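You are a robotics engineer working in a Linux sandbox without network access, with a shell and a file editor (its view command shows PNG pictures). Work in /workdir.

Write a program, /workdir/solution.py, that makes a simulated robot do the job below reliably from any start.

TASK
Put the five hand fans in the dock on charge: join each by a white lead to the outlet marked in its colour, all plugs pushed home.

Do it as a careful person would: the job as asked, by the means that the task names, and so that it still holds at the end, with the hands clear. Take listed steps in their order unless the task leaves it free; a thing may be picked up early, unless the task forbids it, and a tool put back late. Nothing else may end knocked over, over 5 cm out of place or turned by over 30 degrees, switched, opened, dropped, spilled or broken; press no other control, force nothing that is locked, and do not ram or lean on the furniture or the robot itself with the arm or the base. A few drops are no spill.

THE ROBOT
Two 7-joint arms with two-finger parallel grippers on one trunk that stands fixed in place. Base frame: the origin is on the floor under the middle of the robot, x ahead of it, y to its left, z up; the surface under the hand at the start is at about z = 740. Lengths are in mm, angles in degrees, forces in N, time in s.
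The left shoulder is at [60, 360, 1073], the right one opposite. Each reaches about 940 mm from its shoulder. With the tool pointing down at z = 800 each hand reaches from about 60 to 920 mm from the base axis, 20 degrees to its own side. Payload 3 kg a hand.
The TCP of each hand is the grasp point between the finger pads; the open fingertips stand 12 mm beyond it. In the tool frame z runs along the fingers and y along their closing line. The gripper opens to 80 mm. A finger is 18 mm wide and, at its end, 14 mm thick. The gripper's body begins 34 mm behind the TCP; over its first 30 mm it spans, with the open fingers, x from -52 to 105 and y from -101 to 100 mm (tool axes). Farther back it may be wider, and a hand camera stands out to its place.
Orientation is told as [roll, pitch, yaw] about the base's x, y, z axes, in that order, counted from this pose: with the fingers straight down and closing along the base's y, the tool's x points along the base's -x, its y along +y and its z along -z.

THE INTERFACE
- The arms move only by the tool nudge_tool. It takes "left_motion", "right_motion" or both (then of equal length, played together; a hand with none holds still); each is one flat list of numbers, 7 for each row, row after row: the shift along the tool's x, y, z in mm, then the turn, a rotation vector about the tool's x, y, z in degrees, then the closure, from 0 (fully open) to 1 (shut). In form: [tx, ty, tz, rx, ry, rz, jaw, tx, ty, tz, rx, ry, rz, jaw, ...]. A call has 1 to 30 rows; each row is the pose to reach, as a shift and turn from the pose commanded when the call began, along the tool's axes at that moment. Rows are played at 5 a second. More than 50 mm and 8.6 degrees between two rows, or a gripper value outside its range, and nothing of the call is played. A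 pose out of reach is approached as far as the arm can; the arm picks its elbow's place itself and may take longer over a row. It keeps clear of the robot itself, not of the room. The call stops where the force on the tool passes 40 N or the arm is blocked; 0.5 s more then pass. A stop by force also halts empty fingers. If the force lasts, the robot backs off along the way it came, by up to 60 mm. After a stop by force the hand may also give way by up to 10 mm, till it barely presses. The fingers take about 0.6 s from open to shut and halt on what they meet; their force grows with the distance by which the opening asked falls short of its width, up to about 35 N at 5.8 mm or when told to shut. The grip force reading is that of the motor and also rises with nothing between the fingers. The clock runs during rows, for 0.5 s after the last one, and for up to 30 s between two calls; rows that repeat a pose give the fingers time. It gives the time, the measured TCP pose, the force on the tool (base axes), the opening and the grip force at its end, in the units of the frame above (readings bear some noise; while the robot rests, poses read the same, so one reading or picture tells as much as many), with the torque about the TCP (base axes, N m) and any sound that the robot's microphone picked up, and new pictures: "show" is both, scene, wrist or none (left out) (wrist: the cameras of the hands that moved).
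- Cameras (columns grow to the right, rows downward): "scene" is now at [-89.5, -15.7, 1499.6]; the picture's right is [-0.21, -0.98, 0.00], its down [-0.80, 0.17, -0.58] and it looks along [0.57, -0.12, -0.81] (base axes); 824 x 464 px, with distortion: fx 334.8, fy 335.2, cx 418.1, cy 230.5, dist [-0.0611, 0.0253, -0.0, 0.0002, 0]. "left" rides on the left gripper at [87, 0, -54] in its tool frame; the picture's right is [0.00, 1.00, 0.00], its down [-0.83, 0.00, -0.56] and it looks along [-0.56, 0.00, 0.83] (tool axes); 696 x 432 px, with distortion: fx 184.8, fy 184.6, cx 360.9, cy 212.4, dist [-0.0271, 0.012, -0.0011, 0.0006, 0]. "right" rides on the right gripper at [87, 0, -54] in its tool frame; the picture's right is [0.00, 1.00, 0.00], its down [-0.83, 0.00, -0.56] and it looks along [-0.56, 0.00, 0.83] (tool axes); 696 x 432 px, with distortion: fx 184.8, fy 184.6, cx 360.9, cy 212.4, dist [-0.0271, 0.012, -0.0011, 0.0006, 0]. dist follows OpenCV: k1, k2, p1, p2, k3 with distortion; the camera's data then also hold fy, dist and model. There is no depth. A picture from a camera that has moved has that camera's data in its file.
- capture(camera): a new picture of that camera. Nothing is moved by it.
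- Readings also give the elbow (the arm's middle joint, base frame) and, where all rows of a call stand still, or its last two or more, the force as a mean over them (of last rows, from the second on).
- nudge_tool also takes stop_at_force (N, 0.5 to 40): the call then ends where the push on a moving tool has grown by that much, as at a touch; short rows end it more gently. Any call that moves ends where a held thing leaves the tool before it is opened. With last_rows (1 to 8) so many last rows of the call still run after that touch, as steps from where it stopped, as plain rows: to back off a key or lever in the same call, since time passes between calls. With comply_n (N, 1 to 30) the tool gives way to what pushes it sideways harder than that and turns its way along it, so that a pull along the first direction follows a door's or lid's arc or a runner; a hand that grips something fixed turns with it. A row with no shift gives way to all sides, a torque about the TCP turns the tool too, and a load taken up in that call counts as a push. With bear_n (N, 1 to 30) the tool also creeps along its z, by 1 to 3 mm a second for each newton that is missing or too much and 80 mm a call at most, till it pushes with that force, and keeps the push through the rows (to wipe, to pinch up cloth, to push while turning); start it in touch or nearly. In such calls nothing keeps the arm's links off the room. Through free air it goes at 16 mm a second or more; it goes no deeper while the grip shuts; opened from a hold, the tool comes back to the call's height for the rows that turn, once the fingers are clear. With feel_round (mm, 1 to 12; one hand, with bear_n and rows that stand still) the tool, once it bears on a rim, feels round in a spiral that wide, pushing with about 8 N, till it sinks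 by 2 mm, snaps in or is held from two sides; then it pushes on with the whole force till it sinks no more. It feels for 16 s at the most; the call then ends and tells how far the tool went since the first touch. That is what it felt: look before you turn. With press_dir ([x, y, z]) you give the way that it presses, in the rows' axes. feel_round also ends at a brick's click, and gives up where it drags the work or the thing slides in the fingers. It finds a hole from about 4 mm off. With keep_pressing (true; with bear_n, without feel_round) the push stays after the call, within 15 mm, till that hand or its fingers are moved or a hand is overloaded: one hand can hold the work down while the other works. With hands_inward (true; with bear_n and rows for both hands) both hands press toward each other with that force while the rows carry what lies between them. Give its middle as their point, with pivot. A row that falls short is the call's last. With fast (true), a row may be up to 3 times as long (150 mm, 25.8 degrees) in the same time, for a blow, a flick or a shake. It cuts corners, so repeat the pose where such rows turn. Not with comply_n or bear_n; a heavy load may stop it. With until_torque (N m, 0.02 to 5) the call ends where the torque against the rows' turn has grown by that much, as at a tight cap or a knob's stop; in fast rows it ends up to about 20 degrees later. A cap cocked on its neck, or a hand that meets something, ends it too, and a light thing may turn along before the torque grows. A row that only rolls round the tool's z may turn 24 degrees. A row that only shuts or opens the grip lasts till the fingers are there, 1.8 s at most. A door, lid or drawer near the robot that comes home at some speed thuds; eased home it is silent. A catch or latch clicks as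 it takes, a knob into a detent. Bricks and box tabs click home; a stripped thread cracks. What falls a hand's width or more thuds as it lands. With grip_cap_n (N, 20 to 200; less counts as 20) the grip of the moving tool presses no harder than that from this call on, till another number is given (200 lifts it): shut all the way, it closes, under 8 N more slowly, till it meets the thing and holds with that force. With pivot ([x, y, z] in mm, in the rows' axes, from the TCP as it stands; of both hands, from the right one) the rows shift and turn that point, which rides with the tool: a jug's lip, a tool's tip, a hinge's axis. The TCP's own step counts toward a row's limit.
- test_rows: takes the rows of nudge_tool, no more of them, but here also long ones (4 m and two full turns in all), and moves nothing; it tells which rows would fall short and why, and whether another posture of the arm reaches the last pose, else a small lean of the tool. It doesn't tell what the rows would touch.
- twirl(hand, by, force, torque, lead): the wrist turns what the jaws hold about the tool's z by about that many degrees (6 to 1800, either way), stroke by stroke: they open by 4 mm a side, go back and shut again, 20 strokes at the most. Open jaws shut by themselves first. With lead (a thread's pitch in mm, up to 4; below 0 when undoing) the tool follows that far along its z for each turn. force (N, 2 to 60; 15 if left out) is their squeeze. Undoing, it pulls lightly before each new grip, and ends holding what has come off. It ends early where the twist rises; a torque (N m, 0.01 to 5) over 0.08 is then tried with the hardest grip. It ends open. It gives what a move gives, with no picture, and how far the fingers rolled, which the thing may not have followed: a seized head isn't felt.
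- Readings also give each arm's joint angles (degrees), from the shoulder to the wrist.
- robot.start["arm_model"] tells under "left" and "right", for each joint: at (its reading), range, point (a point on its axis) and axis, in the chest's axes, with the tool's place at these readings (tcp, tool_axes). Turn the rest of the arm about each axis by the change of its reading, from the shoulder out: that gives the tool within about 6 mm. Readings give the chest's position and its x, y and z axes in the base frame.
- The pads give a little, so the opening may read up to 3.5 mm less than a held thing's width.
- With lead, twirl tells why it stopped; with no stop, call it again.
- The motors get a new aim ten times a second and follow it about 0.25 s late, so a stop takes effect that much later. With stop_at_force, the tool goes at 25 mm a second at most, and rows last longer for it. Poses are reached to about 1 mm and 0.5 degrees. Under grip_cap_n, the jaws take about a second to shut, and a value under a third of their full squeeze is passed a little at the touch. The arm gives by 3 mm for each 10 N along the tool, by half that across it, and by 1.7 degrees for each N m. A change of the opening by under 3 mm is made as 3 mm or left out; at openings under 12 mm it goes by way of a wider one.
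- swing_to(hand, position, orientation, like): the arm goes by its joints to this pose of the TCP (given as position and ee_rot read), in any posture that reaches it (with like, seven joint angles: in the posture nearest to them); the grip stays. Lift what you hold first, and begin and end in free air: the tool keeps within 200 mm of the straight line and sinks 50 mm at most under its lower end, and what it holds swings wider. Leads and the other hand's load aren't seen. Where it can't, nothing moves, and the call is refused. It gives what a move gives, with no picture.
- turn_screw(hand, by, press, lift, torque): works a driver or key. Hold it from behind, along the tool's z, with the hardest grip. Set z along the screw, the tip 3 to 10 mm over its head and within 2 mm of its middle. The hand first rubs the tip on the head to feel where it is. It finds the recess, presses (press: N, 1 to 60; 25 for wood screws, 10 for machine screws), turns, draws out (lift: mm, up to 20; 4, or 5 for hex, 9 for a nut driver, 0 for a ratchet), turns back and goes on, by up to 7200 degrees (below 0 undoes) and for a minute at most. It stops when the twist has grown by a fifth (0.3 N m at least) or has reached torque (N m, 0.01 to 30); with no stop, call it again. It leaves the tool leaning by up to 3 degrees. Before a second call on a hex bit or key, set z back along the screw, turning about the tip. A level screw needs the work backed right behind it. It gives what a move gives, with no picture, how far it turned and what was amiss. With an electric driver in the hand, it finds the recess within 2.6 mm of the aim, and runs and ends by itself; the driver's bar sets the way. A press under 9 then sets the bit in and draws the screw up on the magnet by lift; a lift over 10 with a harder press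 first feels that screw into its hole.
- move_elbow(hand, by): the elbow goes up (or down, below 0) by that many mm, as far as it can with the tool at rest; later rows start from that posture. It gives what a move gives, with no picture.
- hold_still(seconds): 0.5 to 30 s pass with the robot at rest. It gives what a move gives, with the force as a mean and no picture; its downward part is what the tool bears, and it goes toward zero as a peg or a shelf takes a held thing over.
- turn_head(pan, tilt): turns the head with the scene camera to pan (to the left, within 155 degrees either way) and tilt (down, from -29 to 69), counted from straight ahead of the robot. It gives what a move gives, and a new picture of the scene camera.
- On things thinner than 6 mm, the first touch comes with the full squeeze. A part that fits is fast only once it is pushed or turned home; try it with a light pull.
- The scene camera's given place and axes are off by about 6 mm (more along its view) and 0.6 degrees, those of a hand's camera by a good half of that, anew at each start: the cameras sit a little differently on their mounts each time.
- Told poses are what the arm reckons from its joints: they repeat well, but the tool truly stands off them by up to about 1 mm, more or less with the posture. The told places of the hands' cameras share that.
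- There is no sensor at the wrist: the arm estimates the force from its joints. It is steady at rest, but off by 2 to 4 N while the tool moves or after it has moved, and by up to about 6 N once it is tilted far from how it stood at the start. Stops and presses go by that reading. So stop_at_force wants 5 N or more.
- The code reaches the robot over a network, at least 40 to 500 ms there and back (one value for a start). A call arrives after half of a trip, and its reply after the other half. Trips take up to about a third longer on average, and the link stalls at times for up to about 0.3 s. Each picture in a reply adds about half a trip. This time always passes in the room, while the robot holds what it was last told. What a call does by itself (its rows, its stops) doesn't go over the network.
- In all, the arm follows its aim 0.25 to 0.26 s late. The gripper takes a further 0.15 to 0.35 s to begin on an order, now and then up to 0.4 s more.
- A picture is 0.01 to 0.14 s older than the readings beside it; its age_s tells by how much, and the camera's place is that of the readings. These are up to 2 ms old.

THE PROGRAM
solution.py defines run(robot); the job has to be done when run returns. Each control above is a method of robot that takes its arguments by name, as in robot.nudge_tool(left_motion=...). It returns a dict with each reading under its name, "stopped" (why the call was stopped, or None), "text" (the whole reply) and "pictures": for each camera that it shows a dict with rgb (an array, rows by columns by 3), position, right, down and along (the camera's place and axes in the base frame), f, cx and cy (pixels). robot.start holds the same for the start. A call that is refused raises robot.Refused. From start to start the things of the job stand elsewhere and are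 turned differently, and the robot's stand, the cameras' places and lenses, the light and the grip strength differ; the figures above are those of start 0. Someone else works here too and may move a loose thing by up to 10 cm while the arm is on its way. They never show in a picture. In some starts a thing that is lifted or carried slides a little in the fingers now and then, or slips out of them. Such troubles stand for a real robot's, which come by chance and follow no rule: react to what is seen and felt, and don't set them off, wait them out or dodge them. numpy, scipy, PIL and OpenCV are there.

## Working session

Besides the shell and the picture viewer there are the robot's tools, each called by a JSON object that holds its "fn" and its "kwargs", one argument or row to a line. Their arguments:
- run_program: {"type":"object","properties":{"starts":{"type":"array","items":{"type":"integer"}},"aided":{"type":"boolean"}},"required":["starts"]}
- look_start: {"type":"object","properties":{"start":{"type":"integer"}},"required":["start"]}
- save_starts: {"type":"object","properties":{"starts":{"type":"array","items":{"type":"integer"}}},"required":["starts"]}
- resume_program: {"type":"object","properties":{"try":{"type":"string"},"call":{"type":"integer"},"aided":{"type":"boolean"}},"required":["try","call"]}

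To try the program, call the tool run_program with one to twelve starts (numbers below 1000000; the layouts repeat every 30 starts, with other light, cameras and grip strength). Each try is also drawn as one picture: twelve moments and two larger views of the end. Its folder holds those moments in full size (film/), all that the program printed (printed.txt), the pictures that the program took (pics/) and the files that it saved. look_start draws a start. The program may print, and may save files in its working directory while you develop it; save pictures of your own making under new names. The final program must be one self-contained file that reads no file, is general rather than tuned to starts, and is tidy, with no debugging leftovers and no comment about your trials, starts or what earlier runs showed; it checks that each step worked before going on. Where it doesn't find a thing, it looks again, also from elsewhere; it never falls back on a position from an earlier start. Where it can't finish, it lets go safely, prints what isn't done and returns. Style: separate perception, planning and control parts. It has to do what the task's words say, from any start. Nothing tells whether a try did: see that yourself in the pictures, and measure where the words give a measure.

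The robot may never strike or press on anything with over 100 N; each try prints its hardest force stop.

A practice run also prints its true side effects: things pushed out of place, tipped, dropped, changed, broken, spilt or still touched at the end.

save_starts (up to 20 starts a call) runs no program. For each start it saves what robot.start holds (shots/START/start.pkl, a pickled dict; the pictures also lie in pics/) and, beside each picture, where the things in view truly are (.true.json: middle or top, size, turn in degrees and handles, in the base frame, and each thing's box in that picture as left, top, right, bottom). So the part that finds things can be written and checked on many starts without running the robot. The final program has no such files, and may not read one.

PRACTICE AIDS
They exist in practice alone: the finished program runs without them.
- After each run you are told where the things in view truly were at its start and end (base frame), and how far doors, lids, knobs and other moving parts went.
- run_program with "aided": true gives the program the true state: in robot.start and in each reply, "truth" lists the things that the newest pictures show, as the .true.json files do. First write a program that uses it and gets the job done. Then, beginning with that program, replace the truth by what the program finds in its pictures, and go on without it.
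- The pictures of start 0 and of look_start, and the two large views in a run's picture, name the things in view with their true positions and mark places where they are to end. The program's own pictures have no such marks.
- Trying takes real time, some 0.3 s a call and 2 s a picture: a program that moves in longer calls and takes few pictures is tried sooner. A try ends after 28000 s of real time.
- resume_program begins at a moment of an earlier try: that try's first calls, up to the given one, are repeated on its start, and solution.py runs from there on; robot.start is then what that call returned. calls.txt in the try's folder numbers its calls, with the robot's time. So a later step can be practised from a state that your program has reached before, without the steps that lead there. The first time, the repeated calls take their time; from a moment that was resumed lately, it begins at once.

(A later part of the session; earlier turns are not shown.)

```bash
cd /workdir; cat src/g_ctl.py
```

```text
# ============================================================================
# Control
# ============================================================================

OUT_OF_REACH = "out of reach"
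PADS_GIVE = 0.7


class Setback(Exception):
    """A step didn't work out; the job looks again and goes on from what it finds."""


class Blocked(Setback):
    """An arm didn't get through."""


class Arm:
    """One arm with its gripper and camera."""

    def __init__(self, robot, hand):
        self.robot, self.hand, self.side = robot, hand, SIDE[hand]
        self.shoulder = SHOULDER * (1, self.side, 1)
        self.reply = robot.start
        self.mount = np.zeros(6)
        self.dock = None
        self.heard = set()              # "snap" once a plug has gone home, "pop" once one has come out
        self.taken_at = None            # the station at which the plug in the fingers was picked up
        self.way_back = []              # stations that lead back toward it with the cord clear of the dock
        self.opening = min(self.width, FULL_OPENING)
        self.station = Station(np.zeros(3))
        self._adopt_pose()

    @property
    def pose(self):
        angles = Rotation.from_euler("xyz", self.reply[self.hand + "_ee_rot"], degrees=True)
        return Pose(vec(*self.reply[self.hand + "_position"]), angles.as_matrix() @ TOOL_DOWN)

    @property
    def width(self):
        return self.reply[self.hand + "_grip_width"]

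    @property
    def force(self):
        return vec(*self.reply[self.hand + "_contact_force"])

    @property
    def snapped(self):
        return "snap" in self.heard

    def _adopt_pose(self):
        """Count from the measured pose, as the robot does after a stop."""
        self.aim = self.pose
        pitch, roll, yaw = Rotation.from_matrix(self.aim.R @ TOOL_DOWN).as_euler("yxz", degrees=True)
        self.station = Station(self.aim.p, self.station.yaw + wrap(yaw - self.station.yaw), -pitch, roll)

    def _note(self, reply):
        self.reply = reply
        sounds = " ".join(line for line in reply["text"].splitlines() if line.startswith("heard"))
        self.heard |= {sound for sound in ("snap", "pop") if sound in sounds}
        debug_reply(self, reply)  #DBG

    def _path(self, stations, step, angle):
        path, here = [], self.station
        for goal in stations:
            swing = np.linalg.norm(goal.angles - here.angles)
            count = max(1, int(np.ceil(max(np.linalg.norm(goal.p - here.p) / step, swing / angle))))
            path += [here.toward(goal, (k + 1) / count) for k in range(count)]
            here = goal
        return path

    def _rows(self, path):
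        closure = 1 - self.opening / FULL_OPENING
        rows = [(*self.aim.local(s.p), *rotvec_of(self.aim.R.T @ s.pose.R), closure) for s in path]
        return {self.hand + "_motion": [float(value) for row in rows for value in row]}

    def can_follow(self, *stations):
        for step, angle in ((30, 10), (45, 14), (65, 18), (100, 25), (200, 45), (400, 90)):
            path = self._path(stations, step, angle)
            if len(path) <= 30:
                try:
                    return "fall short" not in self.robot.test_rows(**self._rows(path))["text"]
                except self.robot.Refused:
                    break
        return False

    def move(self, *stations, step=40.0, rest=1, **options):
        """Go through these stations. Returns why the move ended early, or None."""
        path = self._path(stations, step, 7.5)
        path += path[-1:] * rest
        for start in range(0, len(path), 20):
            part = path[start:start + 20]
            try:
                self._note(self.robot.nudge_tool(**self._rows(part), **options))
            except self.robot.Refused as refusal:
                self._adopt_pose()
                return str(refusal)
            self.station, self.aim = part[-1], part[-1].pose
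            short = OUT_OF_REACH in self.reply["text"] or np.linalg.norm(self.pose.p - self.aim.p) > 12
            if self.reply["stopped"] or short:
                self._adopt_pose()
                return self.reply["stopped"] or (OUT_OF_REACH if short else None)
        return None

    def go(self, *stations, **options):
        """A move that has to get through."""
        why = self.move(*stations, **options)
        if why:
            debug("stopped", why[:90], self.force)  #DBG
            raise Blocked(f"the {self.hand} arm didn't get through")

    def close_in(self, target, heights, **options):
        """Come down over a target by stages, each making up for what the arm missed sideways in the last."""
        offset = np.zeros(3)
        for height in heights:
            self.go(target.shifted(height * UP + offset), step=14, **options)
            offset = offset + np.clip(0.9 * (target.p - self.pose.p) * (1, 1, 0), -2, 2)
        return target.shifted(offset)

    def open(self, opening):
        self.opening = opening
        self.move(self.station, rest=2)

    def shut(self, gently=False):
        """Shut the fingers. Returns the width of what they hold."""
        self.opening = 0.0
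        for _ in range(2):
            if not self.move(self.station, rest=6 if gently else 2, grip_cap_n=20 if gently else 200):
                break
        return self.width

    def holds_flat(self, shape, tolerance=1.5):
        """Whether the fingers are shut on the narrow sides of such a plug."""
        return abs(self.width + PADS_GIVE - shape.body[1]) <= tolerance

    def ease_wrist(self, goal, *stations):
        """Go to goal in a posture from which the further stations are in reach. If need be the wrist is taken round
        first: the hand leans back, turns aside, leans forward again and turns back."""
        detours = [[]] + [[replace(goal, tilt=tilt), replace(goal, tilt=tilt, yaw=goal.yaw + swing),
                           replace(goal, yaw=goal.yaw + swing)]
                          for tilt in (10, -15) for swing in (40, -40, 70, -70, 100, -100)]
        for further in (stations, stations, stations[:1]):
            detour = next((way for way in detours if self.can_follow(*way, goal, *further)), None)
            debug("ease", detour and detour[1].angles, self.reply[self.hand + "_joint angles"]) if detour != [] else 0  #DBG
            if detour is not None and not self.move(*detour, goal, step=16, rest=2) and self.can_follow(*further):
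                return
        self.go(goal, step=16, rest=2)

    def look(self):
        reply = self.robot.capture(camera=self.hand)
        view = View(reply["pictures"][self.hand], self.mount, self.pose, self.width)
        debug_view(self, reply, view)  #DBG
        return view

    def _swing(self, place):
        like = [-self.side * heading(place - self.shoulder), -20, 0, 145, 0, 58, 0]
        try:
            self._note(self.robot.swing_to(hand=self.hand, position=[float(v) for v in place],
                                           orientation=[0.0, 0.0, 0.0], like=[float(v) for v in like]))
        except self.robot.Refused:
            return False
        self.station = Station(place)
        self._adopt_pose()
        return np.linalg.norm(self.pose.p - place) < 20

    def withdraw(self, place):
        """Rise clear of everything and swing to this place, into the posture in the middle of the joints' ranges."""
        high = self.station.at_height(max(self.station.p[2], place[2]))
        unfolded = high.shifted(150 * unit((high.p - self.shoulder) * (1, 1, 0)))
        for station in (high, replace(high, tilt=0.0), unfolded, replace(unfolded, tilt=0.0),
                        high.toward(Station(place), 0.5), Station(place), None):
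            if station:
                self.move(station, rest=0)
            if (self.pose.p[2] > place[2] - 50 or not station) and self._swing(place):
                return
            debug("withdraw failed", self.pose.p, self.reply[self.hand + "_joint angles"])  #DBG
        if np.linalg.norm(self.pose.p - place) > 40:
            raise Setback(f"the {self.hand} arm couldn't draw back")
```

```bash
cd /workdir; sed -n 1,400p src/h_job.py
```

```text
# ============================================================================
# The job
# ============================================================================

TABLE_GUESS = 740.0
PARKING = vec(400, 560, 1060)
# (yaw, tilt, the camera's place in the dock's frame) for the left hand; mirrored for the right.
CALIBRATION_VIEWS = [(0, -34, (0, 0, 190)), (0, 10, (-10, 60, 170)), (0, 45, (-110, 0, 125)),
                     (-55, 0, (-50, 85, 160)), (-110, -15, (10, 70, 175))]
SURVEY_PLACES = [(-45, -130, 215), (-120, -20, 200), (-45, 90, 215), (-120, 200, 200), (-30, 310, 205)]
FAR_SURVEY_PLACE = (-100, 440, 200)
# The camera's place and the tool's tilt.
DOCK_VIEWS = [(-90, -100, 175, 10), (10, -60, 230, -15), (-60, 0, 195, 0), (10, 60, 230, -15), (-90, 100, 175, 10)]
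LOOSE_OPENING = 10.0        # hides little of a picture and still can't shut on a cord
SURVEY_REACH = 130.0        # how far past the robot's middle a hand's camera goes
ROUNDS = 3
STEPS_PER_PLUG = 14
FEELING_FORCE, PUSH_FORCE = 15.0, 28.0      # a firm push beside the hole would turn the plug in the fingers
# Where, as (x, y) in the dock's frame, and with what lean a plug is tried that misses its hole.
SEARCH_PATTERN = [(0, 0, 0), (1.5, 0, 0), (-1.5, 0, 0), (3.0, 0, 3), (-3.0, 0, -3), (0, 1.3, 0), (0, -1.3, 0),
                  (4.5, 0, 3), (-1.5, 0, -9), (1.5, 1.3, 0), (1.5, -1.3, 0), (-1.5, 1.3, -2), (-1.5, -1.3, -2),
                  (6.0, 0, 3), (-4.5, 0, -7), (7.5, 0, 3), (-6.0, 0, -11)]
LEANS = (0, -5, 4, -10, 8, -15, 12, -20)     # with which a plug is pushed that sticks part way


class Job:
    def __init__(self, robot):
        self.robot = robot
        self.arms = {hand: Arm(robot, hand) for hand in SIDE}
        self.working = None             # the arm that is over the table
        self.rough_dock = None          # the dock's frame as the head's camera has it
        self.leads = []                 # the unfinished leads as last seen
        self.lead = None                # the one of them that is being worked on
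        self.seated = set()             # (shape, fan) of each plug that is home
        self.begin_plug()

    def begin_plug(self):
        self.setbacks = self.spreads = self.scrapes_in_a_row = self.carries_in_a_row = 0
        self.hitch_ruled_out = False
        self.tried_places = []          # (point, radius) where a plug has been laid down
        self.tried_grasps = []          # where the cord has been reached for
        self.approached = None          # (hand, station) of the grasp that is under way
        self.blocked = []               # such grasps in the course of which an arm didn't get through

    # ---- arms

    def park(self, arm):
        arm.withdraw(PARKING * (1, arm.side, 1))

    def take_over(self, hand):
        """Get the other arm out of the way, and this one ready over the table."""
        arm = self.arms[hand]
        if self.working not in (None, arm):
            self.park(self.working)
        elif self.working is arm:
            along = np.clip(arm.side * arm.dock.frame.local(arm.station.p)[1], 0, 300)
            arm.withdraw(arm.dock.frame.apply((-80, arm.side * along, 220)))
        self.working = arm
        return arm

    def route(self, arm, goal):
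        """Stations that lead up, over everything, and to the place above goal."""
        height = (arm.dock.table if arm.dock else TABLE_GUESS) + TRAVEL_HEIGHT
        rise = [arm.station.at_height(height)] if arm.station.p[2] < height - 25 else []
        return rise + [goal if goal.p[2] > height - 25 else goal.at_height(height)]

    def look_from(self, arm, station):
        arm.move(*self.route(arm, station), station)
        return arm.look()

    # ---- the dock

    def find_dock(self):
        best = (None, 0.0)
        for pan, tilt in ((0, 54), (-18, 50), (18, 50), (0, 40)):
            view = View(self.robot.turn_head(pan=pan, tilt=tilt)["pictures"]["scene"])
            best = max(best, locate_dock(view, TABLE_GUESS), key=lambda found: found[1])
            if best[1] > 2.7:
                break
        return best[0]

    def measure_dock(self, arm):
        rough = self.rough_dock
        for attempt in range(3):
            frame, views = rough.nudged(vec(-15 * attempt, 20 * attempt * arm.side, 0, 0, 0, 0)), []
            for yaw, tilt, place in CALIBRATION_VIEWS:
                place = frame.apply(vec(*place) * (1, arm.side, 1))
                views.append(self.look_from(arm, camera_station(place, heading(frame.R[:, 0]) + yaw * arm.side, tilt)))
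                if len(views) == 1:
                    rough, _ = locate_labels(views[0], rough)
                    frame = frame if attempt else rough
            result = calibrate(views, rough)
            if result:
                arm.mount, arm.dock = result
                debug("dock", arm.hand, arm.mount, arm.dock.frame.p, arm.dock.yaw, arm.dock.outlet_of_fan)  #DBG
                return
        raise Setback("the dock could not be measured")

    def check_dock(self):
        """Strike off the plugs that no longer stand in their holes."""
        arm = self.take_over(self.working.hand)
        views = self.dock_views(arm, arm.dock.frame.p)
        debug("final", views[-1].no)  #DBG
        for shape, fan in list(self.seated):
            if gone_from(views, shape, self.hole(arm, shape, fan), arm.dock.frame.R[:, 0]):
                print(f"The {shape.name} plug of fan {fan + 1} from the left has come out.")
                self.seated.remove((shape, fan))
        self.leads = [lead for lead in self.leads if lead.socket is None or self.half_done(self.fan_of(lead))]
        self.leads += [Lead(socket=arm.dock.sockets[fan]) for fan in range(len(ROW))
                       if self.half_done(fan) and fan not in map(self.fan_of, self.leads)]
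        for arm in self.arms.values():
            arm.heard.clear()

    def half_done(self, fan):
        return (SMALL, fan) in self.seated and (LARGE, fan) not in self.seated

    def fan_of(self, lead):
        """The fan that a lead is plugged into, or None."""
        if lead.socket is None:
            return None
        return np.argmin(np.linalg.norm(self.working.dock.sockets - lead.socket, axis=1))

    def hole(self, arm, shape, fan):
        return arm.dock.sockets[fan] if shape is SMALL else arm.dock.outlets[arm.dock.outlet_of_fan[fan]]

    # ---- the table

    def survey_views(self, arm, places):
        arm.opening = LOOSE_OPENING
        farthest = -SURVEY_REACH - arm.side * arm.dock.frame.p[1]
        places = [arm.dock.frame.apply((x, max(y, farthest) * arm.side, z)) for x, y, z in places]
        if np.linalg.norm(places[-1] - arm.station.p) < np.linalg.norm(places[0] - arm.station.p):
            places.reverse()
        return [self.look_from(arm, camera_station(place, arm.dock.yaw)) for place in places]

    def dock_views(self, arm, place):
        """Pictures of the dock, from above and from the front, round this place in its row."""
        arm.opening = LOOSE_OPENING
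        middle = arm.side * max(arm.side * arm.dock.frame.local(place)[1], -60 - arm.side * arm.dock.frame.p[1])
        return [self.look_from(arm, camera_station(arm.dock.frame.apply((x, middle + y, z)), arm.dock.yaw, tilt))
                for x, y, z, tilt in DOCK_VIEWS]

    def take_stock(self, arm, views):
        """Find the plugs in these pictures of the table and regroup the leads."""
        survey = Survey(views, arm.dock, obstacles(arm.dock, [self.hole(arm, *key) for key in self.seated]))
        debug_survey(arm, survey)  #DBG
        self.leads = pair_plugs(survey, self.leads)
        return survey

    def overview(self):
        """Look over the whole table with both hands, each of which first measures the dock."""
        views = []
        for hand in SIDE:
            arm = self.take_over(hand)
            if not arm.dock:
                self.measure_dock(arm)
            views += self.survey_views(arm, SURVEY_PLACES[1:] + [FAR_SURVEY_PLACE] * bool(self.seated))
        edge = self.take_stock(arm, views).front_edge()
        for arm in self.arms.values():
            arm.dock.edge = edge if np.isinf(arm.dock.edge) else arm.dock.edge

    def survey(self, arm):
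        """Look over this arm's part of the table, from other places after a setback, and find the lead in hand."""
        places = np.array(SURVEY_PLACES) + [(0, 0, 0), (-25, 40, 0), (25, -40, 0)][self.setbacks % 3]
        outermost = max([arm.side * arm.dock.frame.local(p.pose.p)[1] for p in self.lead.plugs], default=0)
        if outermost > 340 or self.setbacks > 1:
            places = np.vstack([places, FAR_SURVEY_PLACE])
        survey = self.take_stock(arm, self.survey_views(arm, places))
        same = [lead for lead in self.leads if lead.socket is self.lead.socket]
        if not same:
            self.leads.append(self.lead)
            raise Setback("no lead is in sight")
        self.lead = min(same, key=lambda lead: unlike(lead, self.lead) + 40 * (not lead.small) + 0.01 * sum(
            np.linalg.norm(lead.plugs[0].pose.p - old.pose.p) for old in self.lead.plugs if lead.plugs))
        for lead in self.leads:
            if lead.socket is not None and lead.large:
                lead.lane = find_lane(survey, lead.large, lead.socket)
        debug_leads(self)  #DBG
        return survey

    # ---- handling plugs on the table

    def approach(self, arm, plug, station, opening):
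        """Look from above a station and come down close over it. Returns the plug as seen there, and the station
        moved with it."""
        arm.opening, self.approached = opening, (arm.hand, station)
        arm.go(*self.route(arm, station), station.shifted(45 * UP), step=32)
        view = arm.look()
        seen = plug_at(view, plug)
        debug_plug("close", view, seen)  #DBG
        if not seen:
            raise Setback(f"the {plug.shape.name} plug is no longer where it was")
        return seen, arm.close_in(station.following(plug.pose, seen.pose), (16,))

    def untried(self, arm, grasp):
        """Whether this grasp is unlike those that the arm couldn't see through."""
        return not any(hand == arm.hand and np.linalg.norm(station.p - grasp.station.p) < 25
                       and np.linalg.norm(station.angles - grasp.station.angles) < 40 for hand, station in self.blocked)

    def best_grasps(self, arm, plug, relief, limit, leans=(0, -15, 15)):
        """The best grasp from above under this cost, the best with the hand the other way round, and the best of
        those that lean otherwise."""
        kinds = {}
        for grasp in upright_grasps(arm.hand, plug, relief, leans):
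            if grasp.cost < limit and self.untried(arm, grasp):
                kinds.setdefault(faces_tip(grasp.station, plug), {}).setdefault(grasp.station.tilt, grasp)
        return [grasp for rank in itertools.zip_longest(*[kind.values() for kind in kinds.values()])
                for grasp in rank if grasp]

    def lower(self, arm, station, beyond=0.0):
        """Go down to a station, or a little beyond, till something is felt. Returns the height above the station."""
        for height, step in ((4.0, 4.0), (-beyond, 1.5)):
            if arm.station.p[2] > station.p[2] + height and arm.move(station.shifted(height * UP), step=step,
                                                                     rest=int(height <= 0), stop_at_force=6.0):
                break
        debug("down", arm.pose.p[2] - station.p[2], arm.force)  #DBG
        return arm.pose.p[2] - station.p[2]

    def touch_down(self, arm, station, beyond=0.0):
        """Go down till something is felt, and lift the fingers just enough to open or shut without scraping."""
        self.lower(arm, station, beyond)
        arm.move(arm.station.shifted(0.8 * UP), rest=0)

    def take(self, arm, plug, station):
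        """From just above the leaning grasp, touch the table and shut. Returns the plug in tool axes."""
        gap = self.lower(arm, station, 2.5)
        gap = gap if gap < 1.5 else self.lower(arm, station, 2.5)
        if gap > 2.5:
            raise Setback("the hand met something above the table")
        arm.shut()
        debug("grip", arm.width)  #DBG
        if not arm.holds_flat(plug.shape, 0.9):
            raise Setback(f"the fingers didn't shut cleanly on the {plug.shape.name} plug")
        arm.taken_at = arm.station
        held = arm.pose.inverse() @ lying(plug.shape, plug.pose.p, arm.station.yaw + 180,
                                          arm.pose.p[2] - fingertip_depth(GRASP_TILT) - max(gap - 0.7, 0))
        return Plug(plug.shape, Pose(held.p * (1, 0, 1), TOOL_DOWN @ turn(0, GRASP_TILT, 0) @ turn(0, 0, 180)))

    def let_go(self, arm):
        """Open a little and draw the fingers back along themselves."""
        arm.taken_at, arm.way_back = None, []
        arm.open(min(arm.width + 9, FULL_OPENING))
        arm.move(arm.station.shifted(-32 * arm.aim.R[:, 2] + 6 * UP), step=12, rest=0)

    def can_insert(self, arm, way, grasp, hole):
        """Whether the arm can go this way to a leaning grasp, and on from there to the hole."""
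        over = Station(hole + (-10, 0, 90), arm.dock.yaw, 20)
        return arm.can_follow(*way, grasp, *low_way(grasp, over), over)

    def plan_carry(self, arm, survey, lead, plug, hole, limit, avoid):
        """The best grasp under this cost and a resting place, both in reach: (grasp, place, lift), or None."""
        grasps = self.best_grasps(arm, plug, Relief(survey, self.leads, plug), limit)[:2]
        if not grasps:
            return None
        relief = Relief(survey, self.leads, plug, with_own_cord=False)
        places = resting_places(arm.hand, plug, lead, relief, (arm.dock.edge + 26, 60), hole, self.tried_places + avoid)
        places = [place for cost, place in places[:8] if cost < places[0][0] + 40 + 20 * self.setbacks]
        for grasp, place in itertools.product(grasps, places):
            start, end = grasp.station, grasp.station.following(plug.pose, place)
            leaning = leaning_station(arm.hand, Plug(plug.shape, place), relief.table)
            if faces_tip(start, plug) and abs(end.yaw - leaning.yaw) > 90:
                continue
            lift = carrying_height(grasp, end, place.R[:, 0], relief)
            way = carrying_way(start, end, place.R[:, 0], lift, lead, arm.dock)
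            if arm.can_follow(*self.route(arm, start), start, *way, leaning.shifted(40 * UP), leaning):
                return grasp, place, lift
        return None

    def grip(self, arm, plug, grasp):
        """Take a plug from above. Returns it as seen just before."""
        seen, start = self.approach(arm, plug, grasp.station, grasp.opening)
        if self.lower(arm, start) > 4.0:
            raise Setback("the fingers met something above the table")
        if arm.shut() < 5:
            raise Setback(f"the fingers missed the {plug.shape.name} plug")
        debug("grip", arm.width)  #DBG
        arm.taken_at, self.scrapes_in_a_row = arm.station, 0
        return seen

    def carry(self, arm, lead, plug, grasp, place, lift):
        """Take a plug from above and set it down, still in the fingers."""
        debug("carry", plug.shape.name, grasp.cost, grasp.station.p, grasp.station.angles, place.p, heading(-place.R[:, 0]))  #DBG
        seen = self.grip(arm, plug, grasp)
        end = arm.station.following(seen.pose, place)
        end = end.at_height(max(end.p[2] + place.p[2] - seen.pose.p[2], arm.dock.table + fingertip_depth(end.tilt)))
        plug.pose = place
        self.tried_places.append((place.p, 30.0))
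        arm.go(*carrying_way(arm.station, end, plug.axis, lift, lead, arm.dock), step=22, rest=0)
        if arm.width < 5:
            raise Setback(f"the {plug.shape.name} plug slipped out of the fingers")
        self.touch_down(arm, end)
        arm.taken_at = None

    def regrasp(self, arm, plug, relief):
        """Change from the upright to the leaning grasp, with the loosened fingers keeping the plug in line.

        The hand follows a plug that its cord pushes out of them."""
        station = leaning_station(arm.hand, plug, relief.table)
        arm.open(plug.shape.body[1] + (4 if arm.width > plug.shape.body[1] - 2 else 9))     # room to fall flat
        arm.go(*leaning_over(arm.station, station, relief.table), stop_at_force=14.0)
        for _ in range(4):
            view = arm.look()
            plug = plug_near(view, plug, arm.dock)
            debug_plug("caged", view, plug)  #DBG
            if not plug or plug.roll > 25:
                break
            along, aside, _ = (leaning_station(arm.hand, plug, relief.table).p - station.p) @ turn(0, 0, station.yaw)
            askew = abs(wrap(heading(-plug.axis) - station.yaw))
            if abs(along) < 6 and abs(aside) < (arm.opening - plug.shape.body[1]) / 2 + 1 and askew < 22:
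                station = station.shifted(along * direction(station.yaw))
                if abs(along) > 2:
                    arm.go(station.shifted(2.5 * UP), step=3)
                return self.take(arm, plug, station)
            grasp = leaning_grasp(arm.hand, plug, relief)
            if not grasp or abs(grasp.station.yaw - station.yaw) > 45:
                break
            station = grasp.station
            arm.open(max(grasp.opening, arm.opening))
            arm.go(station.shifted(2.5 * UP), step=5, stop_at_force=14.0)
        self.let_go(arm)
        return None

    def scrape(self, arm, plug, relief):
        """Move a plug sideways with a fingertip, if there is a stroke that helps and is in reach."""
        for start, shift in scrapes(arm.hand, plug, relief)[:60:6]:
            if arm.can_follow(*self.route(arm, start), start, start.shifted(shift)):
                self.scrapes_in_a_row += 1
                debug("scrape", plug.shape.name, start.p, start.angles, shift)  #DBG
                if self.lower(arm, self.approach(arm, plug, start, 0.0)[1]) > 5.0:
                    raise Setback("the fingers met something above the plug")
                arm.move(arm.station.shifted(shift), step=3, stop_at_force=12.0)
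                arm.move(arm.station.shifted(30 * UP - 0.2 * shift), step=12, rest=0)
                plug.pose = plug.pose.shifted(shift)
                return True
        return False

    def cord_of(self, arm, survey, shape):
        """The plug in question, and its cord in space from there on, with the evidence for each point.

        The cord is followed from the other end if the plug isn't in sight."""
        plug, tether, dock = self.lead.plug(shape), self.lead.socket, arm.dock
        if not (self.lead.plugs or tether is not None):
            raise Setback("the lead isn't in sight")
        views = survey.pictures
        if not plug or dock.frame.local(plug.tail)[0] > -45:
            views = views + self.dock_views(arm, self.lead.plugs[0].tail if self.lead.plugs else tether)
        if plug:
            return plug, *follow_cord(views, dock, plug.tail, -plug.axis, 190)
        start, way = (tether + 33 * UP, UP) if tether is not None else (self.lead.plugs[0].tail, -self.lead.plugs[0].axis)
        cord, evidence = (part[::-1] for part in follow_cord(views, dock, start, way, CORD_LENGTH))
        others = [self.hole(arm, *key) for key in self.seated if key[1] != self.fan_of(self.lead)]
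        if any(np.linalg.norm(cord[:30] - hole - 45 * UP, axis=1).min() < 25 for hole in others):
            raise Setback(f"the {shape.name} plug's cord can't be told from one that is plugged in")
        outward = heading(cord[0] - cord[8])
        plug = Plug(shape, lying(shape, cord[0] + 20 * direction(outward), outward, dock.table))
        return plug, cord[:38], evidence[:38]

    def plan_haul(self, arm, survey, shape, hole):
        """A grasp on the cord near this plug, a resting place and the way there, all in reach; or None."""
        plug, cord, evidence = self.cord_of(arm, survey, shape)
        debug("cord", arm.dock.frame.local(cord[::6]).round().tolist(), evidence.mean())  #DBG
        relief = Relief(survey, self.leads, plug, with_own_cord=False)
        avoid = self.tried_places + [(other.pose.p, 55.0) for other in {plug, *survey.plugs}]
        grasps = cord_grasps(arm.hand, cord, evidence, Relief(survey, self.leads))
        grasps = [g for g in grasps if all(np.linalg.norm(g.station.p - p) > 12 for p in self.tried_grasps)]
        limits = (60 + 10 * self.setbacks, 100, CORD_LENGTH if self.lead.socket is None else 0)
        for grasp in next(filter(None, ([g for g in grasps if g.slack <= limit] for limit in limits)), [])[:40:8]:
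            k = int(grasp.slack / CORD_STEP)
            for _, place in resting_places(arm.hand, plug, self.lead, relief, (arm.dock.edge + 45, -65), hole, avoid,
                                           CORD_LENGTH - 60 - grasp.slack)[:12]:
                way = hauling_way(arm.hand, grasp, plug, cord[k] - cord[k - 2], place, relief, self.lead.socket)
                if way and arm.can_follow(*self.route(arm, grasp.station), grasp.station, *way):
                    return grasp, place, way
        return None

    def haul(self, arm, survey, shape, hole):
        """Lift a plug that can't be seen or got at by its cord, and lay it down in the open."""
        plan = self.plan_haul(arm, survey, shape, hole)
        if not plan:
            return False
        grasp, place, way = plan
        debug("haul", grasp.slack, grasp.cost, grasp.station.p, grasp.station.yaw, place.p, heading(-place.R[:, 0]))  #DBG
        self.tried_grasps.append(grasp.station.p)
        arm.opening = grasp.opening
        arm.go(*self.route(arm, grasp.station), grasp.station.shifted(45 * UP), step=32)
        self.touch_down(arm, arm.close_in(grasp.station, (16,)), 2.0)
        width = arm.shut(gently=True)
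        debug("grip", width)  #DBG
        if not 1.0 < width < 7.5:
            raise Setback("the fingers missed the cord")
        self.tried_places.append((place.p, 30.0))
        self.scrapes_in_a_row = 0
        arm.move(*way, step=5, stop_at_force=8.0)
        debug_after(self, arm)  #DBG
        self.let_go(arm)
        return True

    def plan_layout(self, arm, plug, relief, stages, places, bare, turned=False):
```

```bash
cd /workdir; sed -n 400,740p src/h_job.py
```

```text
    def plan_layout(self, arm, plug, relief, stages, places, bare, turned=False):
        """A way, all in reach, to lift a lead by this plug and to lay it out on one of these places; or None.

        relief is the table as it is, and bare the table without the lead."""
        for grasp in self.best_grasps(arm, plug, relief, CLEAN, (0, -15, 15, -32, 32)):
            approach = self.route(arm, grasp.station) + [grasp.station]
            for small, large in places if arm.can_follow(*approach, grasp.station.shifted(70 * UP)) else []:
                ends = (small, large) if plug.shape is SMALL else (large, small)
                way = spreading_way(arm.hand, grasp.station, plug, stages, *ends, plug.on_edge != turned, bare)
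                if arm.can_follow(*approach, *way):
                    debug("layout", arm.hand, plug.shape.name, grasp.cost, grasp.station.angles, way[-1].angles, arm.dock.frame.local([small.p, large.p]).round().tolist())  #DBG
                    return Layout(plug, grasp, way, small, large)
        return None

    def lay_out(self, arm, lead, layout, stations):
        arm.go(*stations, step=16, rest=0)
        lead.small, lead.large, lead.cord = Plug(SMALL, layout.small, 0.5), Plug(LARGE, layout.large, 0.5), None
        self.carries_in_a_row = 0
        self.let_go(arm)

    def spread(self, arm, survey, hole, by=None):
        """Lift the lead by a plug till it hangs free of coils and twists, and lay it out straight."""
        lead = self.lead
        if lead.socket is not None or self.spreads >= 4:
            return False
        bare, foot = Relief(survey, self.leads).without(lead.plugs, lead.cord), lifting_foot(arm.dock, lead)
        places = straight_places(arm.hand, bare, hole, self.tried_places)
        for plug in [by] if by else lead.plugs[::-1 if self.spreads % 3 < 2 else 1]:
            stages = [(0.65 * plug.pose.p + 0.35 * foot, 125), (foot, 250), (foot, HANGING_HEIGHT)]
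            layout = self.plan_layout(arm, plug, Relief(survey, self.leads, plug), stages, places, bare,
                                      turned=self.spreads == 1 and lead.plugs[0].on_edge)
            if layout:
                self.spreads += 1
                self.grip(arm, plug, layout.grasp)
                self.tried_places.append((layout.small.p, 30.0))
                self.lay_out(arm, lead, layout, layout.way)
                return True
        return False

    def unhitch(self, arm, survey, hole):
        """Where the lead lies deep in another, and under that one's front leg, either might hook the other when it
        is lifted. That leg is laid aside; then this lead comes free by its large plug, or the other by its small."""
        lead, other = self.lead, not self.hitch_ruled_out and entangled_with(self.lead, self.leads)
        crossing = other and other.large and len(lead.plugs) == 2 and first_crossing(survey, lead.small, other.large)
        if not crossing:
            return False
        views = [self.look_from(arm, camera_station(crossing[0] + (x, y, 135), arm.dock.yaw))
                 for x, y in ((15, -50), (-5, 0), (15, 50), (80, 0))]
        plug, relief = other.large, Relief(survey, self.leads, other.large)
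        for grasp in self.best_grasps(arm, plug, relief, 2 * CLEAN) if lies_under(views, *crossing) else []:
            for place, way in unfolding_ways(grasp.station, plug, lead.small, relief):
                if arm.can_follow(*self.route(arm, grasp.station), grasp.station, *way):
                    debug("unfold", grasp.cost, grasp.station.angles, arm.dock.frame.local(place.p), way[-1].angles)  #DBG
                    self.grip(arm, plug, grasp)
                    arm.go(*way, step=12, rest=0)
                    plug.pose, other.cord, self.hitch_ruled_out = place, None, True
                    self.let_go(arm)
                    if not self.spread(self.take_over(arm.hand), survey, hole, by=lead.large):
                        self.lead = other
                    return True
        self.hitch_ruled_out = True
        return False

    def pick(self, arm, survey, plug, hole):
        """Get the plug into the leaning grasp and return it in tool axes; or, where that can't be done yet, move it
        or a plug that is in its way, and return None."""
        relief = Relief(survey, self.leads, plug)
        grasp = leaning_grasp(arm.hand, plug, relief)
        debug("leaning", bool(grasp), "PINNED" * int(relief.pinned), plug.roll, plug.pitch, plug.lowest - relief.table)  #DBG
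        if grasp and self.untried(arm, grasp) and self.can_insert(arm, self.route(arm, grasp.station), grasp.station, hole):
            return self.take(arm, *self.approach(arm, plug, grasp.station, grasp.opening))
        if self.carries_in_a_row >= 2 and self.spread(arm, survey, hole):
            return None
        may_scrape = self.scrapes_in_a_row < 3 and not plug.on_edge
        plan = self.plan_carry(arm, survey, self.lead, plug, hole, CLEAN, [])
        if not plan and (may_scrape and self.scrape(arm, plug, relief) or self.spread(arm, survey, hole)
                         or self.clear_away(arm, survey, plug, hole) or self.haul(arm, survey, plug.shape, hole)):
            return None
        plan = plan or self.plan_carry(arm, survey, self.lead, plug, hole, np.inf, [])
        if not plan:
            raise Setback(f"the {plug.shape.name} plug can't be got at")
        relief = Relief(survey, self.leads, plug, with_own_cord=False)
        self.carries_in_a_row += 1
        self.carry(arm, self.lead, plug, *plan)
        if faces_tip(arm.station, plug) and self.can_insert(arm, [], leaning_station(arm.hand, plug, relief.table), hole):
            return self.regrasp(arm, plug, relief)
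        debug("no regrasp", faces_tip(arm.station, plug))  #DBG
        self.let_go(arm)
        return None

    def clear_away(self, arm, survey, plug, hole):
        """Carry off a plug that keeps the fingers from this one, if there is one that can be taken."""
        for lead, other in [(lead, other) for lead in self.leads for other in lead.plugs if other is not plug]:
            if np.linalg.norm(other.pose.p - plug.pose.p) > 65:
                continue
            grasps = upright_grasps(arm.hand, plug, Relief(survey, self.leads, plug).without([other]))
            plan = any(grasp.cost < CLEAN + 4 for grasp in grasps) and self.plan_carry(
                arm, survey, lead, other, hole if lead is self.lead else None, CLEAN, [(plug.pose.p, 85.0)] * 2)
            if plan:
                self.carry(arm, lead, other, *plan)
                self.let_go(arm)
                return True
        return False

    # ---- plugging in

    def check_hold(self, arm, view, held):
        if not arm.holds_flat(held.shape):
            raise Setback(f"the {held.shape.name} plug has turned in the fingers or slipped out")
        seen = plug_in_fingers(view, Plug(held.shape, arm.pose @ held.pose))
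        debug_plug("held", view, seen)  #DBG
        pose = arm.pose.inverse() @ seen.pose
        debug("held change", held.pose.local(pose.p), rotvec_of(held.pose.R.T @ pose.R), arm.width)  #DBG
        return Plug(held.shape, pose) if seen.score > 0.3 else held

    def check_hole(self, arm, view, shape, hole):
        """The hole, moved sideways to where the picture that shows the held plug has it."""
        frame = Pose(hole, arm.dock.frame.R)
        aside = find_middle(view, frame, (-22, 6), 20.0)
        debug("hole", aside)  #DBG
        return frame.apply((0, aside, 0)) if abs(aside) < 2.6 else hole

    def push(self, arm, start, mouth, force=PUSH_FORCE):
        """Push straight down from start. Returns how far the hand then is below mouth, and ahead of it."""
        arm.move(start.at_height(mouth.p[2] - 20), step=1.3, stop_at_force=max(force - max(arm.force[2], 0), 6))
        debug("push", arm.pose.p - mouth.p, arm.force, arm.snapped, arm.width)  #DBG
        drift, _, height = (arm.pose.p - mouth.p) @ arm.dock.frame.R
        if arm.force[2] > 10:
            arm.move(arm.station.shifted(0.25 * arm.force[2] * UP), step=2)
        return -height, drift

    def work_home(self, arm, held, hole, lean, depth, drift):
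        """Drive home a plug that sticks part way, leaning it against the way that each push drives the hand.

        It is never pulled out, as that would lift a fan."""
        shape, tried = held.shape, [lean] * int(depth < 4.5)
        for _ in range(9):
            if depth > shape.tip[0] + 2.5:      # the fingers have slid along the plug
                depth = 3.5
                arm.open(shape.body[1] + 4)
                arm.go(arm.station.at_height(leaning_mouth(hole, held, arm.dock, lean).p[2] - depth), step=2)
                arm.shut()
                if not arm.holds_flat(shape):
                    return
            wanted = lean + 2.5 * drift * (abs(drift) > 1.2) - 1
            lean = min(LEANS, key=lambda other: abs(other - wanted) + 7 * tried.count(other))
            tried.append(lean)
            debug("lean", lean)  #DBG
            mouth = leaning_mouth(hole, held, arm.dock, lean)
            arm.move(mouth.shifted(-depth * UP), step=1.0, stop_at_force=14.0)
            depth, drift = self.push(arm, arm.station, mouth)
            if arm.snapped:
                return

    def sweep(self, arm, mouth, side):
        """Brush a cord off the hole with the held plug's tip, coming from this side."""
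        start, end = mouth.shifted(13 * side + 1.5 * UP), mouth.shifted(-6 * side + 1.5 * UP)
        arm.go(start.shifted(9 * UP), step=4)
        debug("sweep", side)  #DBG
        if self.lower(arm, start) < 1.2:
            arm.move(end, step=2, stop_at_force=6.0)

    def transfer(self, arm, survey, held, hole):
        """Bring the held plug upright over its hole."""
        start, over = arm.station, insertion_station(hole, held, arm.dock, 70)
        near = replace(over, tilt=25.0).shifted(10 * UP)
        landing = landing_place(Relief(survey, self.leads).without(self.lead.plugs, self.lead.cord), hole)
        ways = transfer_ways(start, near, self.lead, arm.dock, landing)
        way = next((way for way in ways if arm.can_follow(*way, near)), ways[-1])
        debug("transfer", [w is way for w in ways].index(True), len(ways), arm.dock.frame.local(landing))  #DBG
        if held.shape is SMALL and way is not ways[-1]:
            yaw = arm.dock.yaw
            self.lead.large = Plug(LARGE, lying(LARGE, landing + 35 * direction(yaw), yaw + 180, arm.dock.table), 0.5)
        arm.go(start.shifted(25 * UP + 6 * unit(over.p - start.p)), step=10, rest=0)
        back = way[:-3:-1]  #DBG
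        for part in ([way[:3], way[3:9], way[9:10], way[10:11]] if len(way) > 9 else []):  #DBG
            arm.move(*part, step=16, rest=0); debug_scene(self)  #DBG
        way = way[11:] if len(way) > 9 else way  #DBG
        if arm.move(*way, near, step=16 if held.shape is SMALL else 28, rest=0) not in (None, OUT_OF_REACH):
            raise Setback(f"the {held.shape.name} plug didn't get to its hole")
        arm.way_back = [near, *way[:-3:-1]]
        arm.way_back = [near, *back]  #DBG
        clear = over.shifted(vec(-62, 0, 5))
        arm.ease_wrist(over, over.shifted(-100 * UP), clear, clear.shifted(100 * UP))

    def find_hole(self, arm, held, hole):
        """Feel round till the held plug's tip goes in. Returns (place, lean, depth, drift) after a firm push."""
        forward, left, _ = arm.dock.frame.R.T
        trials, sides, face = list(SEARCH_PATTERN), [left, -left, -forward], 0.3
        while trials and arm.holds_flat(held.shape):
            x, y, lean = trials[0]
            place = hole + x * forward + y * left
            mouth = leaning_mouth(place, held, arm.dock, lean)
            debug("aim", trials[0])  #DBG
            depth, drift = self.push(arm, arm.close_in(mouth, (4, 2.5)), mouth, FEELING_FORCE)
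            if arm.snapped or depth > face + 0.9:
                if not arm.snapped or depth < held.shape.tip[0] - 1:
                    depth, drift = self.push(arm, arm.station, mouth)
                if arm.snapped or depth > face + 1.9:
                    return place, lean, depth, drift
            arm.go(arm.station.shifted((max(depth, 0) + 4) * UP), step=3, rest=0)
            if depth < -2 and sides:
                self.sweep(arm, mouth, sides.pop(0))
            else:
                trials.pop(0)
                face = max(depth, -1.0)
        return None

    def plug_in(self, arm, held, hole):
        shape, view = held.shape, arm.look()
        held, hole = self.check_hold(arm, view, held), self.check_hole(arm, view, shape, hole)
        arm.close_in(leaning_mouth(hole, held, arm.dock, 0), (22, 9))
        arm.heard.discard("snap")
        entry = self.find_hole(arm, held, hole)
        if entry and not arm.snapped:
            self.work_home(arm, held, *entry)
        if not arm.snapped:
            debug_after(self, arm)  #DBG
            raise Setback(f"the {shape.name} plug didn't go into its hole")
        self.let_go(arm)
        arm.move(arm.station.shifted(-60 * arm.aim.R[:, 2] + 10 * UP), step=20, rest=0)
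        debug_after(self, arm)  #DBG

    # ---- one fan

    def recover(self, arm):
        """Lay back what the fingers hold, and get clear."""
        if arm.taken_at and arm.width > 5:
            if arm.way_back:
                arm.move(arm.station.at_height(arm.way_back[0].p[2]), *arm.way_back, step=20, rest=0)
            arm.move(*self.route(arm, arm.taken_at), arm.taken_at.shifted(14 * UP), step=20)
            self.touch_down(arm, arm.taken_at, 1.0)
        self.let_go(arm)

    def advance(self, arm, fan, shape, failures):
        """Look at the table and do the next thing that brings this fan's plug nearer to its hole."""
        self.approached = None
        survey, hole = self.survey(arm), self.hole(arm, shape, fan)
        plug = self.lead.plug(shape)
        if self.unhitch(arm, survey, hole):
            return
        if failures >= (3 if plug else 1) and (self.spread(arm, survey, hole) or self.haul(arm, survey, shape, hole)):
            return
        if not plug:
            raise Setback(f"the {shape.name} plug isn't in sight")
        held = self.pick(arm, survey, plug, hole)
        if held:
            self.transfer(arm, survey, held, hole)
            self.plug_in(arm, held, hole)
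            self.seated.add((shape, fan))

    def hand_for(self, fan, shape, other):
        """The hand on the side of the plug or its fan, or else the other one."""
        plug, dock = self.lead.plug(shape), self.working.dock
        offset = dock.frame.local(plug.pose.p)[1] if plug else 0.0
        side = offset if abs(offset) > 190 else ROW[fan] or (-plug.axis[1] if plug and shape is SMALL else self.working.side)
        other = other and (not plug or abs(plug.pose.p[1]) < 260)
        return "left" if (side > 0) != other else "right"

    def seat(self, fan, shape):
        self.begin_plug()
        in_a_row = 0
        for _ in range(STEPS_PER_PLUG):
            try:
                if any("pop" in arm.heard for arm in self.arms.values()):
                    self.check_dock()
                if shape is LARGE and not self.half_done(fan):
                    break
                arm = self.take_over(self.hand_for(fan, shape, self.setbacks % 5 > 2))
                self.advance(arm, fan, shape, in_a_row)
                in_a_row = 0
            except Setback as setback:
                print(f"Trying again: {setback}.")
                if isinstance(setback, Blocked) and self.approached:
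                    self.blocked.append(self.approached)
                self.recover(self.working)
                self.setbacks, in_a_row = self.setbacks + 1, in_a_row + 1
            if (shape, fan) in self.seated:
                return True
            if in_a_row == 6:
                break
        return False

    def connect(self, fan):
        dock = self.working.dock
        if (SMALL, fan) in self.seated:
            self.lead = next(lead for lead in self.leads if self.fan_of(lead) == fan)
        else:
            free = [lead for lead in self.leads if lead.socket is None]
            if not free:
                return
            self.lead = lead_for(fan, self.lacking(SMALL), free, dock)
            if not self.seat(fan, SMALL):
                return
            self.lead.small, self.lead.cord, self.lead.socket = None, None, dock.sockets[fan]
        if self.seat(fan, LARGE):
            self.leads.remove(self.lead)

    # ---- all fans

    def lacking(self, shape):
        return [fan for fan in range(len(ROW)) if (shape, fan) not in self.seated]

    def work(self):
        for arm in self.arms.values():
            self.park(arm)
        self.rough_dock = self.find_dock()
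        for _ in range(ROUNDS):
            fans = self.lacking(LARGE)
            if not fans:
                break
            self.overview()
            while fans:
                fan = next_fan(fans, self.working.dock)
                debug("FAN", fan, self.working.dock.edge)  #DBG
                self.connect(fan)
                fans.remove(fan)
            self.check_dock()

    def finish(self):
        """Get the hands clear and tell what is left undone."""
        if self.working:
            if self.working.width < LOOSE_OPENING - 2 or self.working.taken_at:
                self.recover(self.working)
            with contextlib.suppress(Setback):
                self.park(self.working)
        for shape in (SMALL, LARGE):
            for fan in self.lacking(shape):
                print(f"Not done: the {shape.name} plug for fan {fan + 1} from the left isn't home.")
        _print("seated", len(self.seated), "setbacks", _D["n"])  #DBG


def run(robot):
    job = Job(robot)
    try:
        job.work()
    except Setback as setback:
        print(f"Stopping: {setback}.")
    finally:
        job.finish()
        debug_end(robot)  #DBG
```

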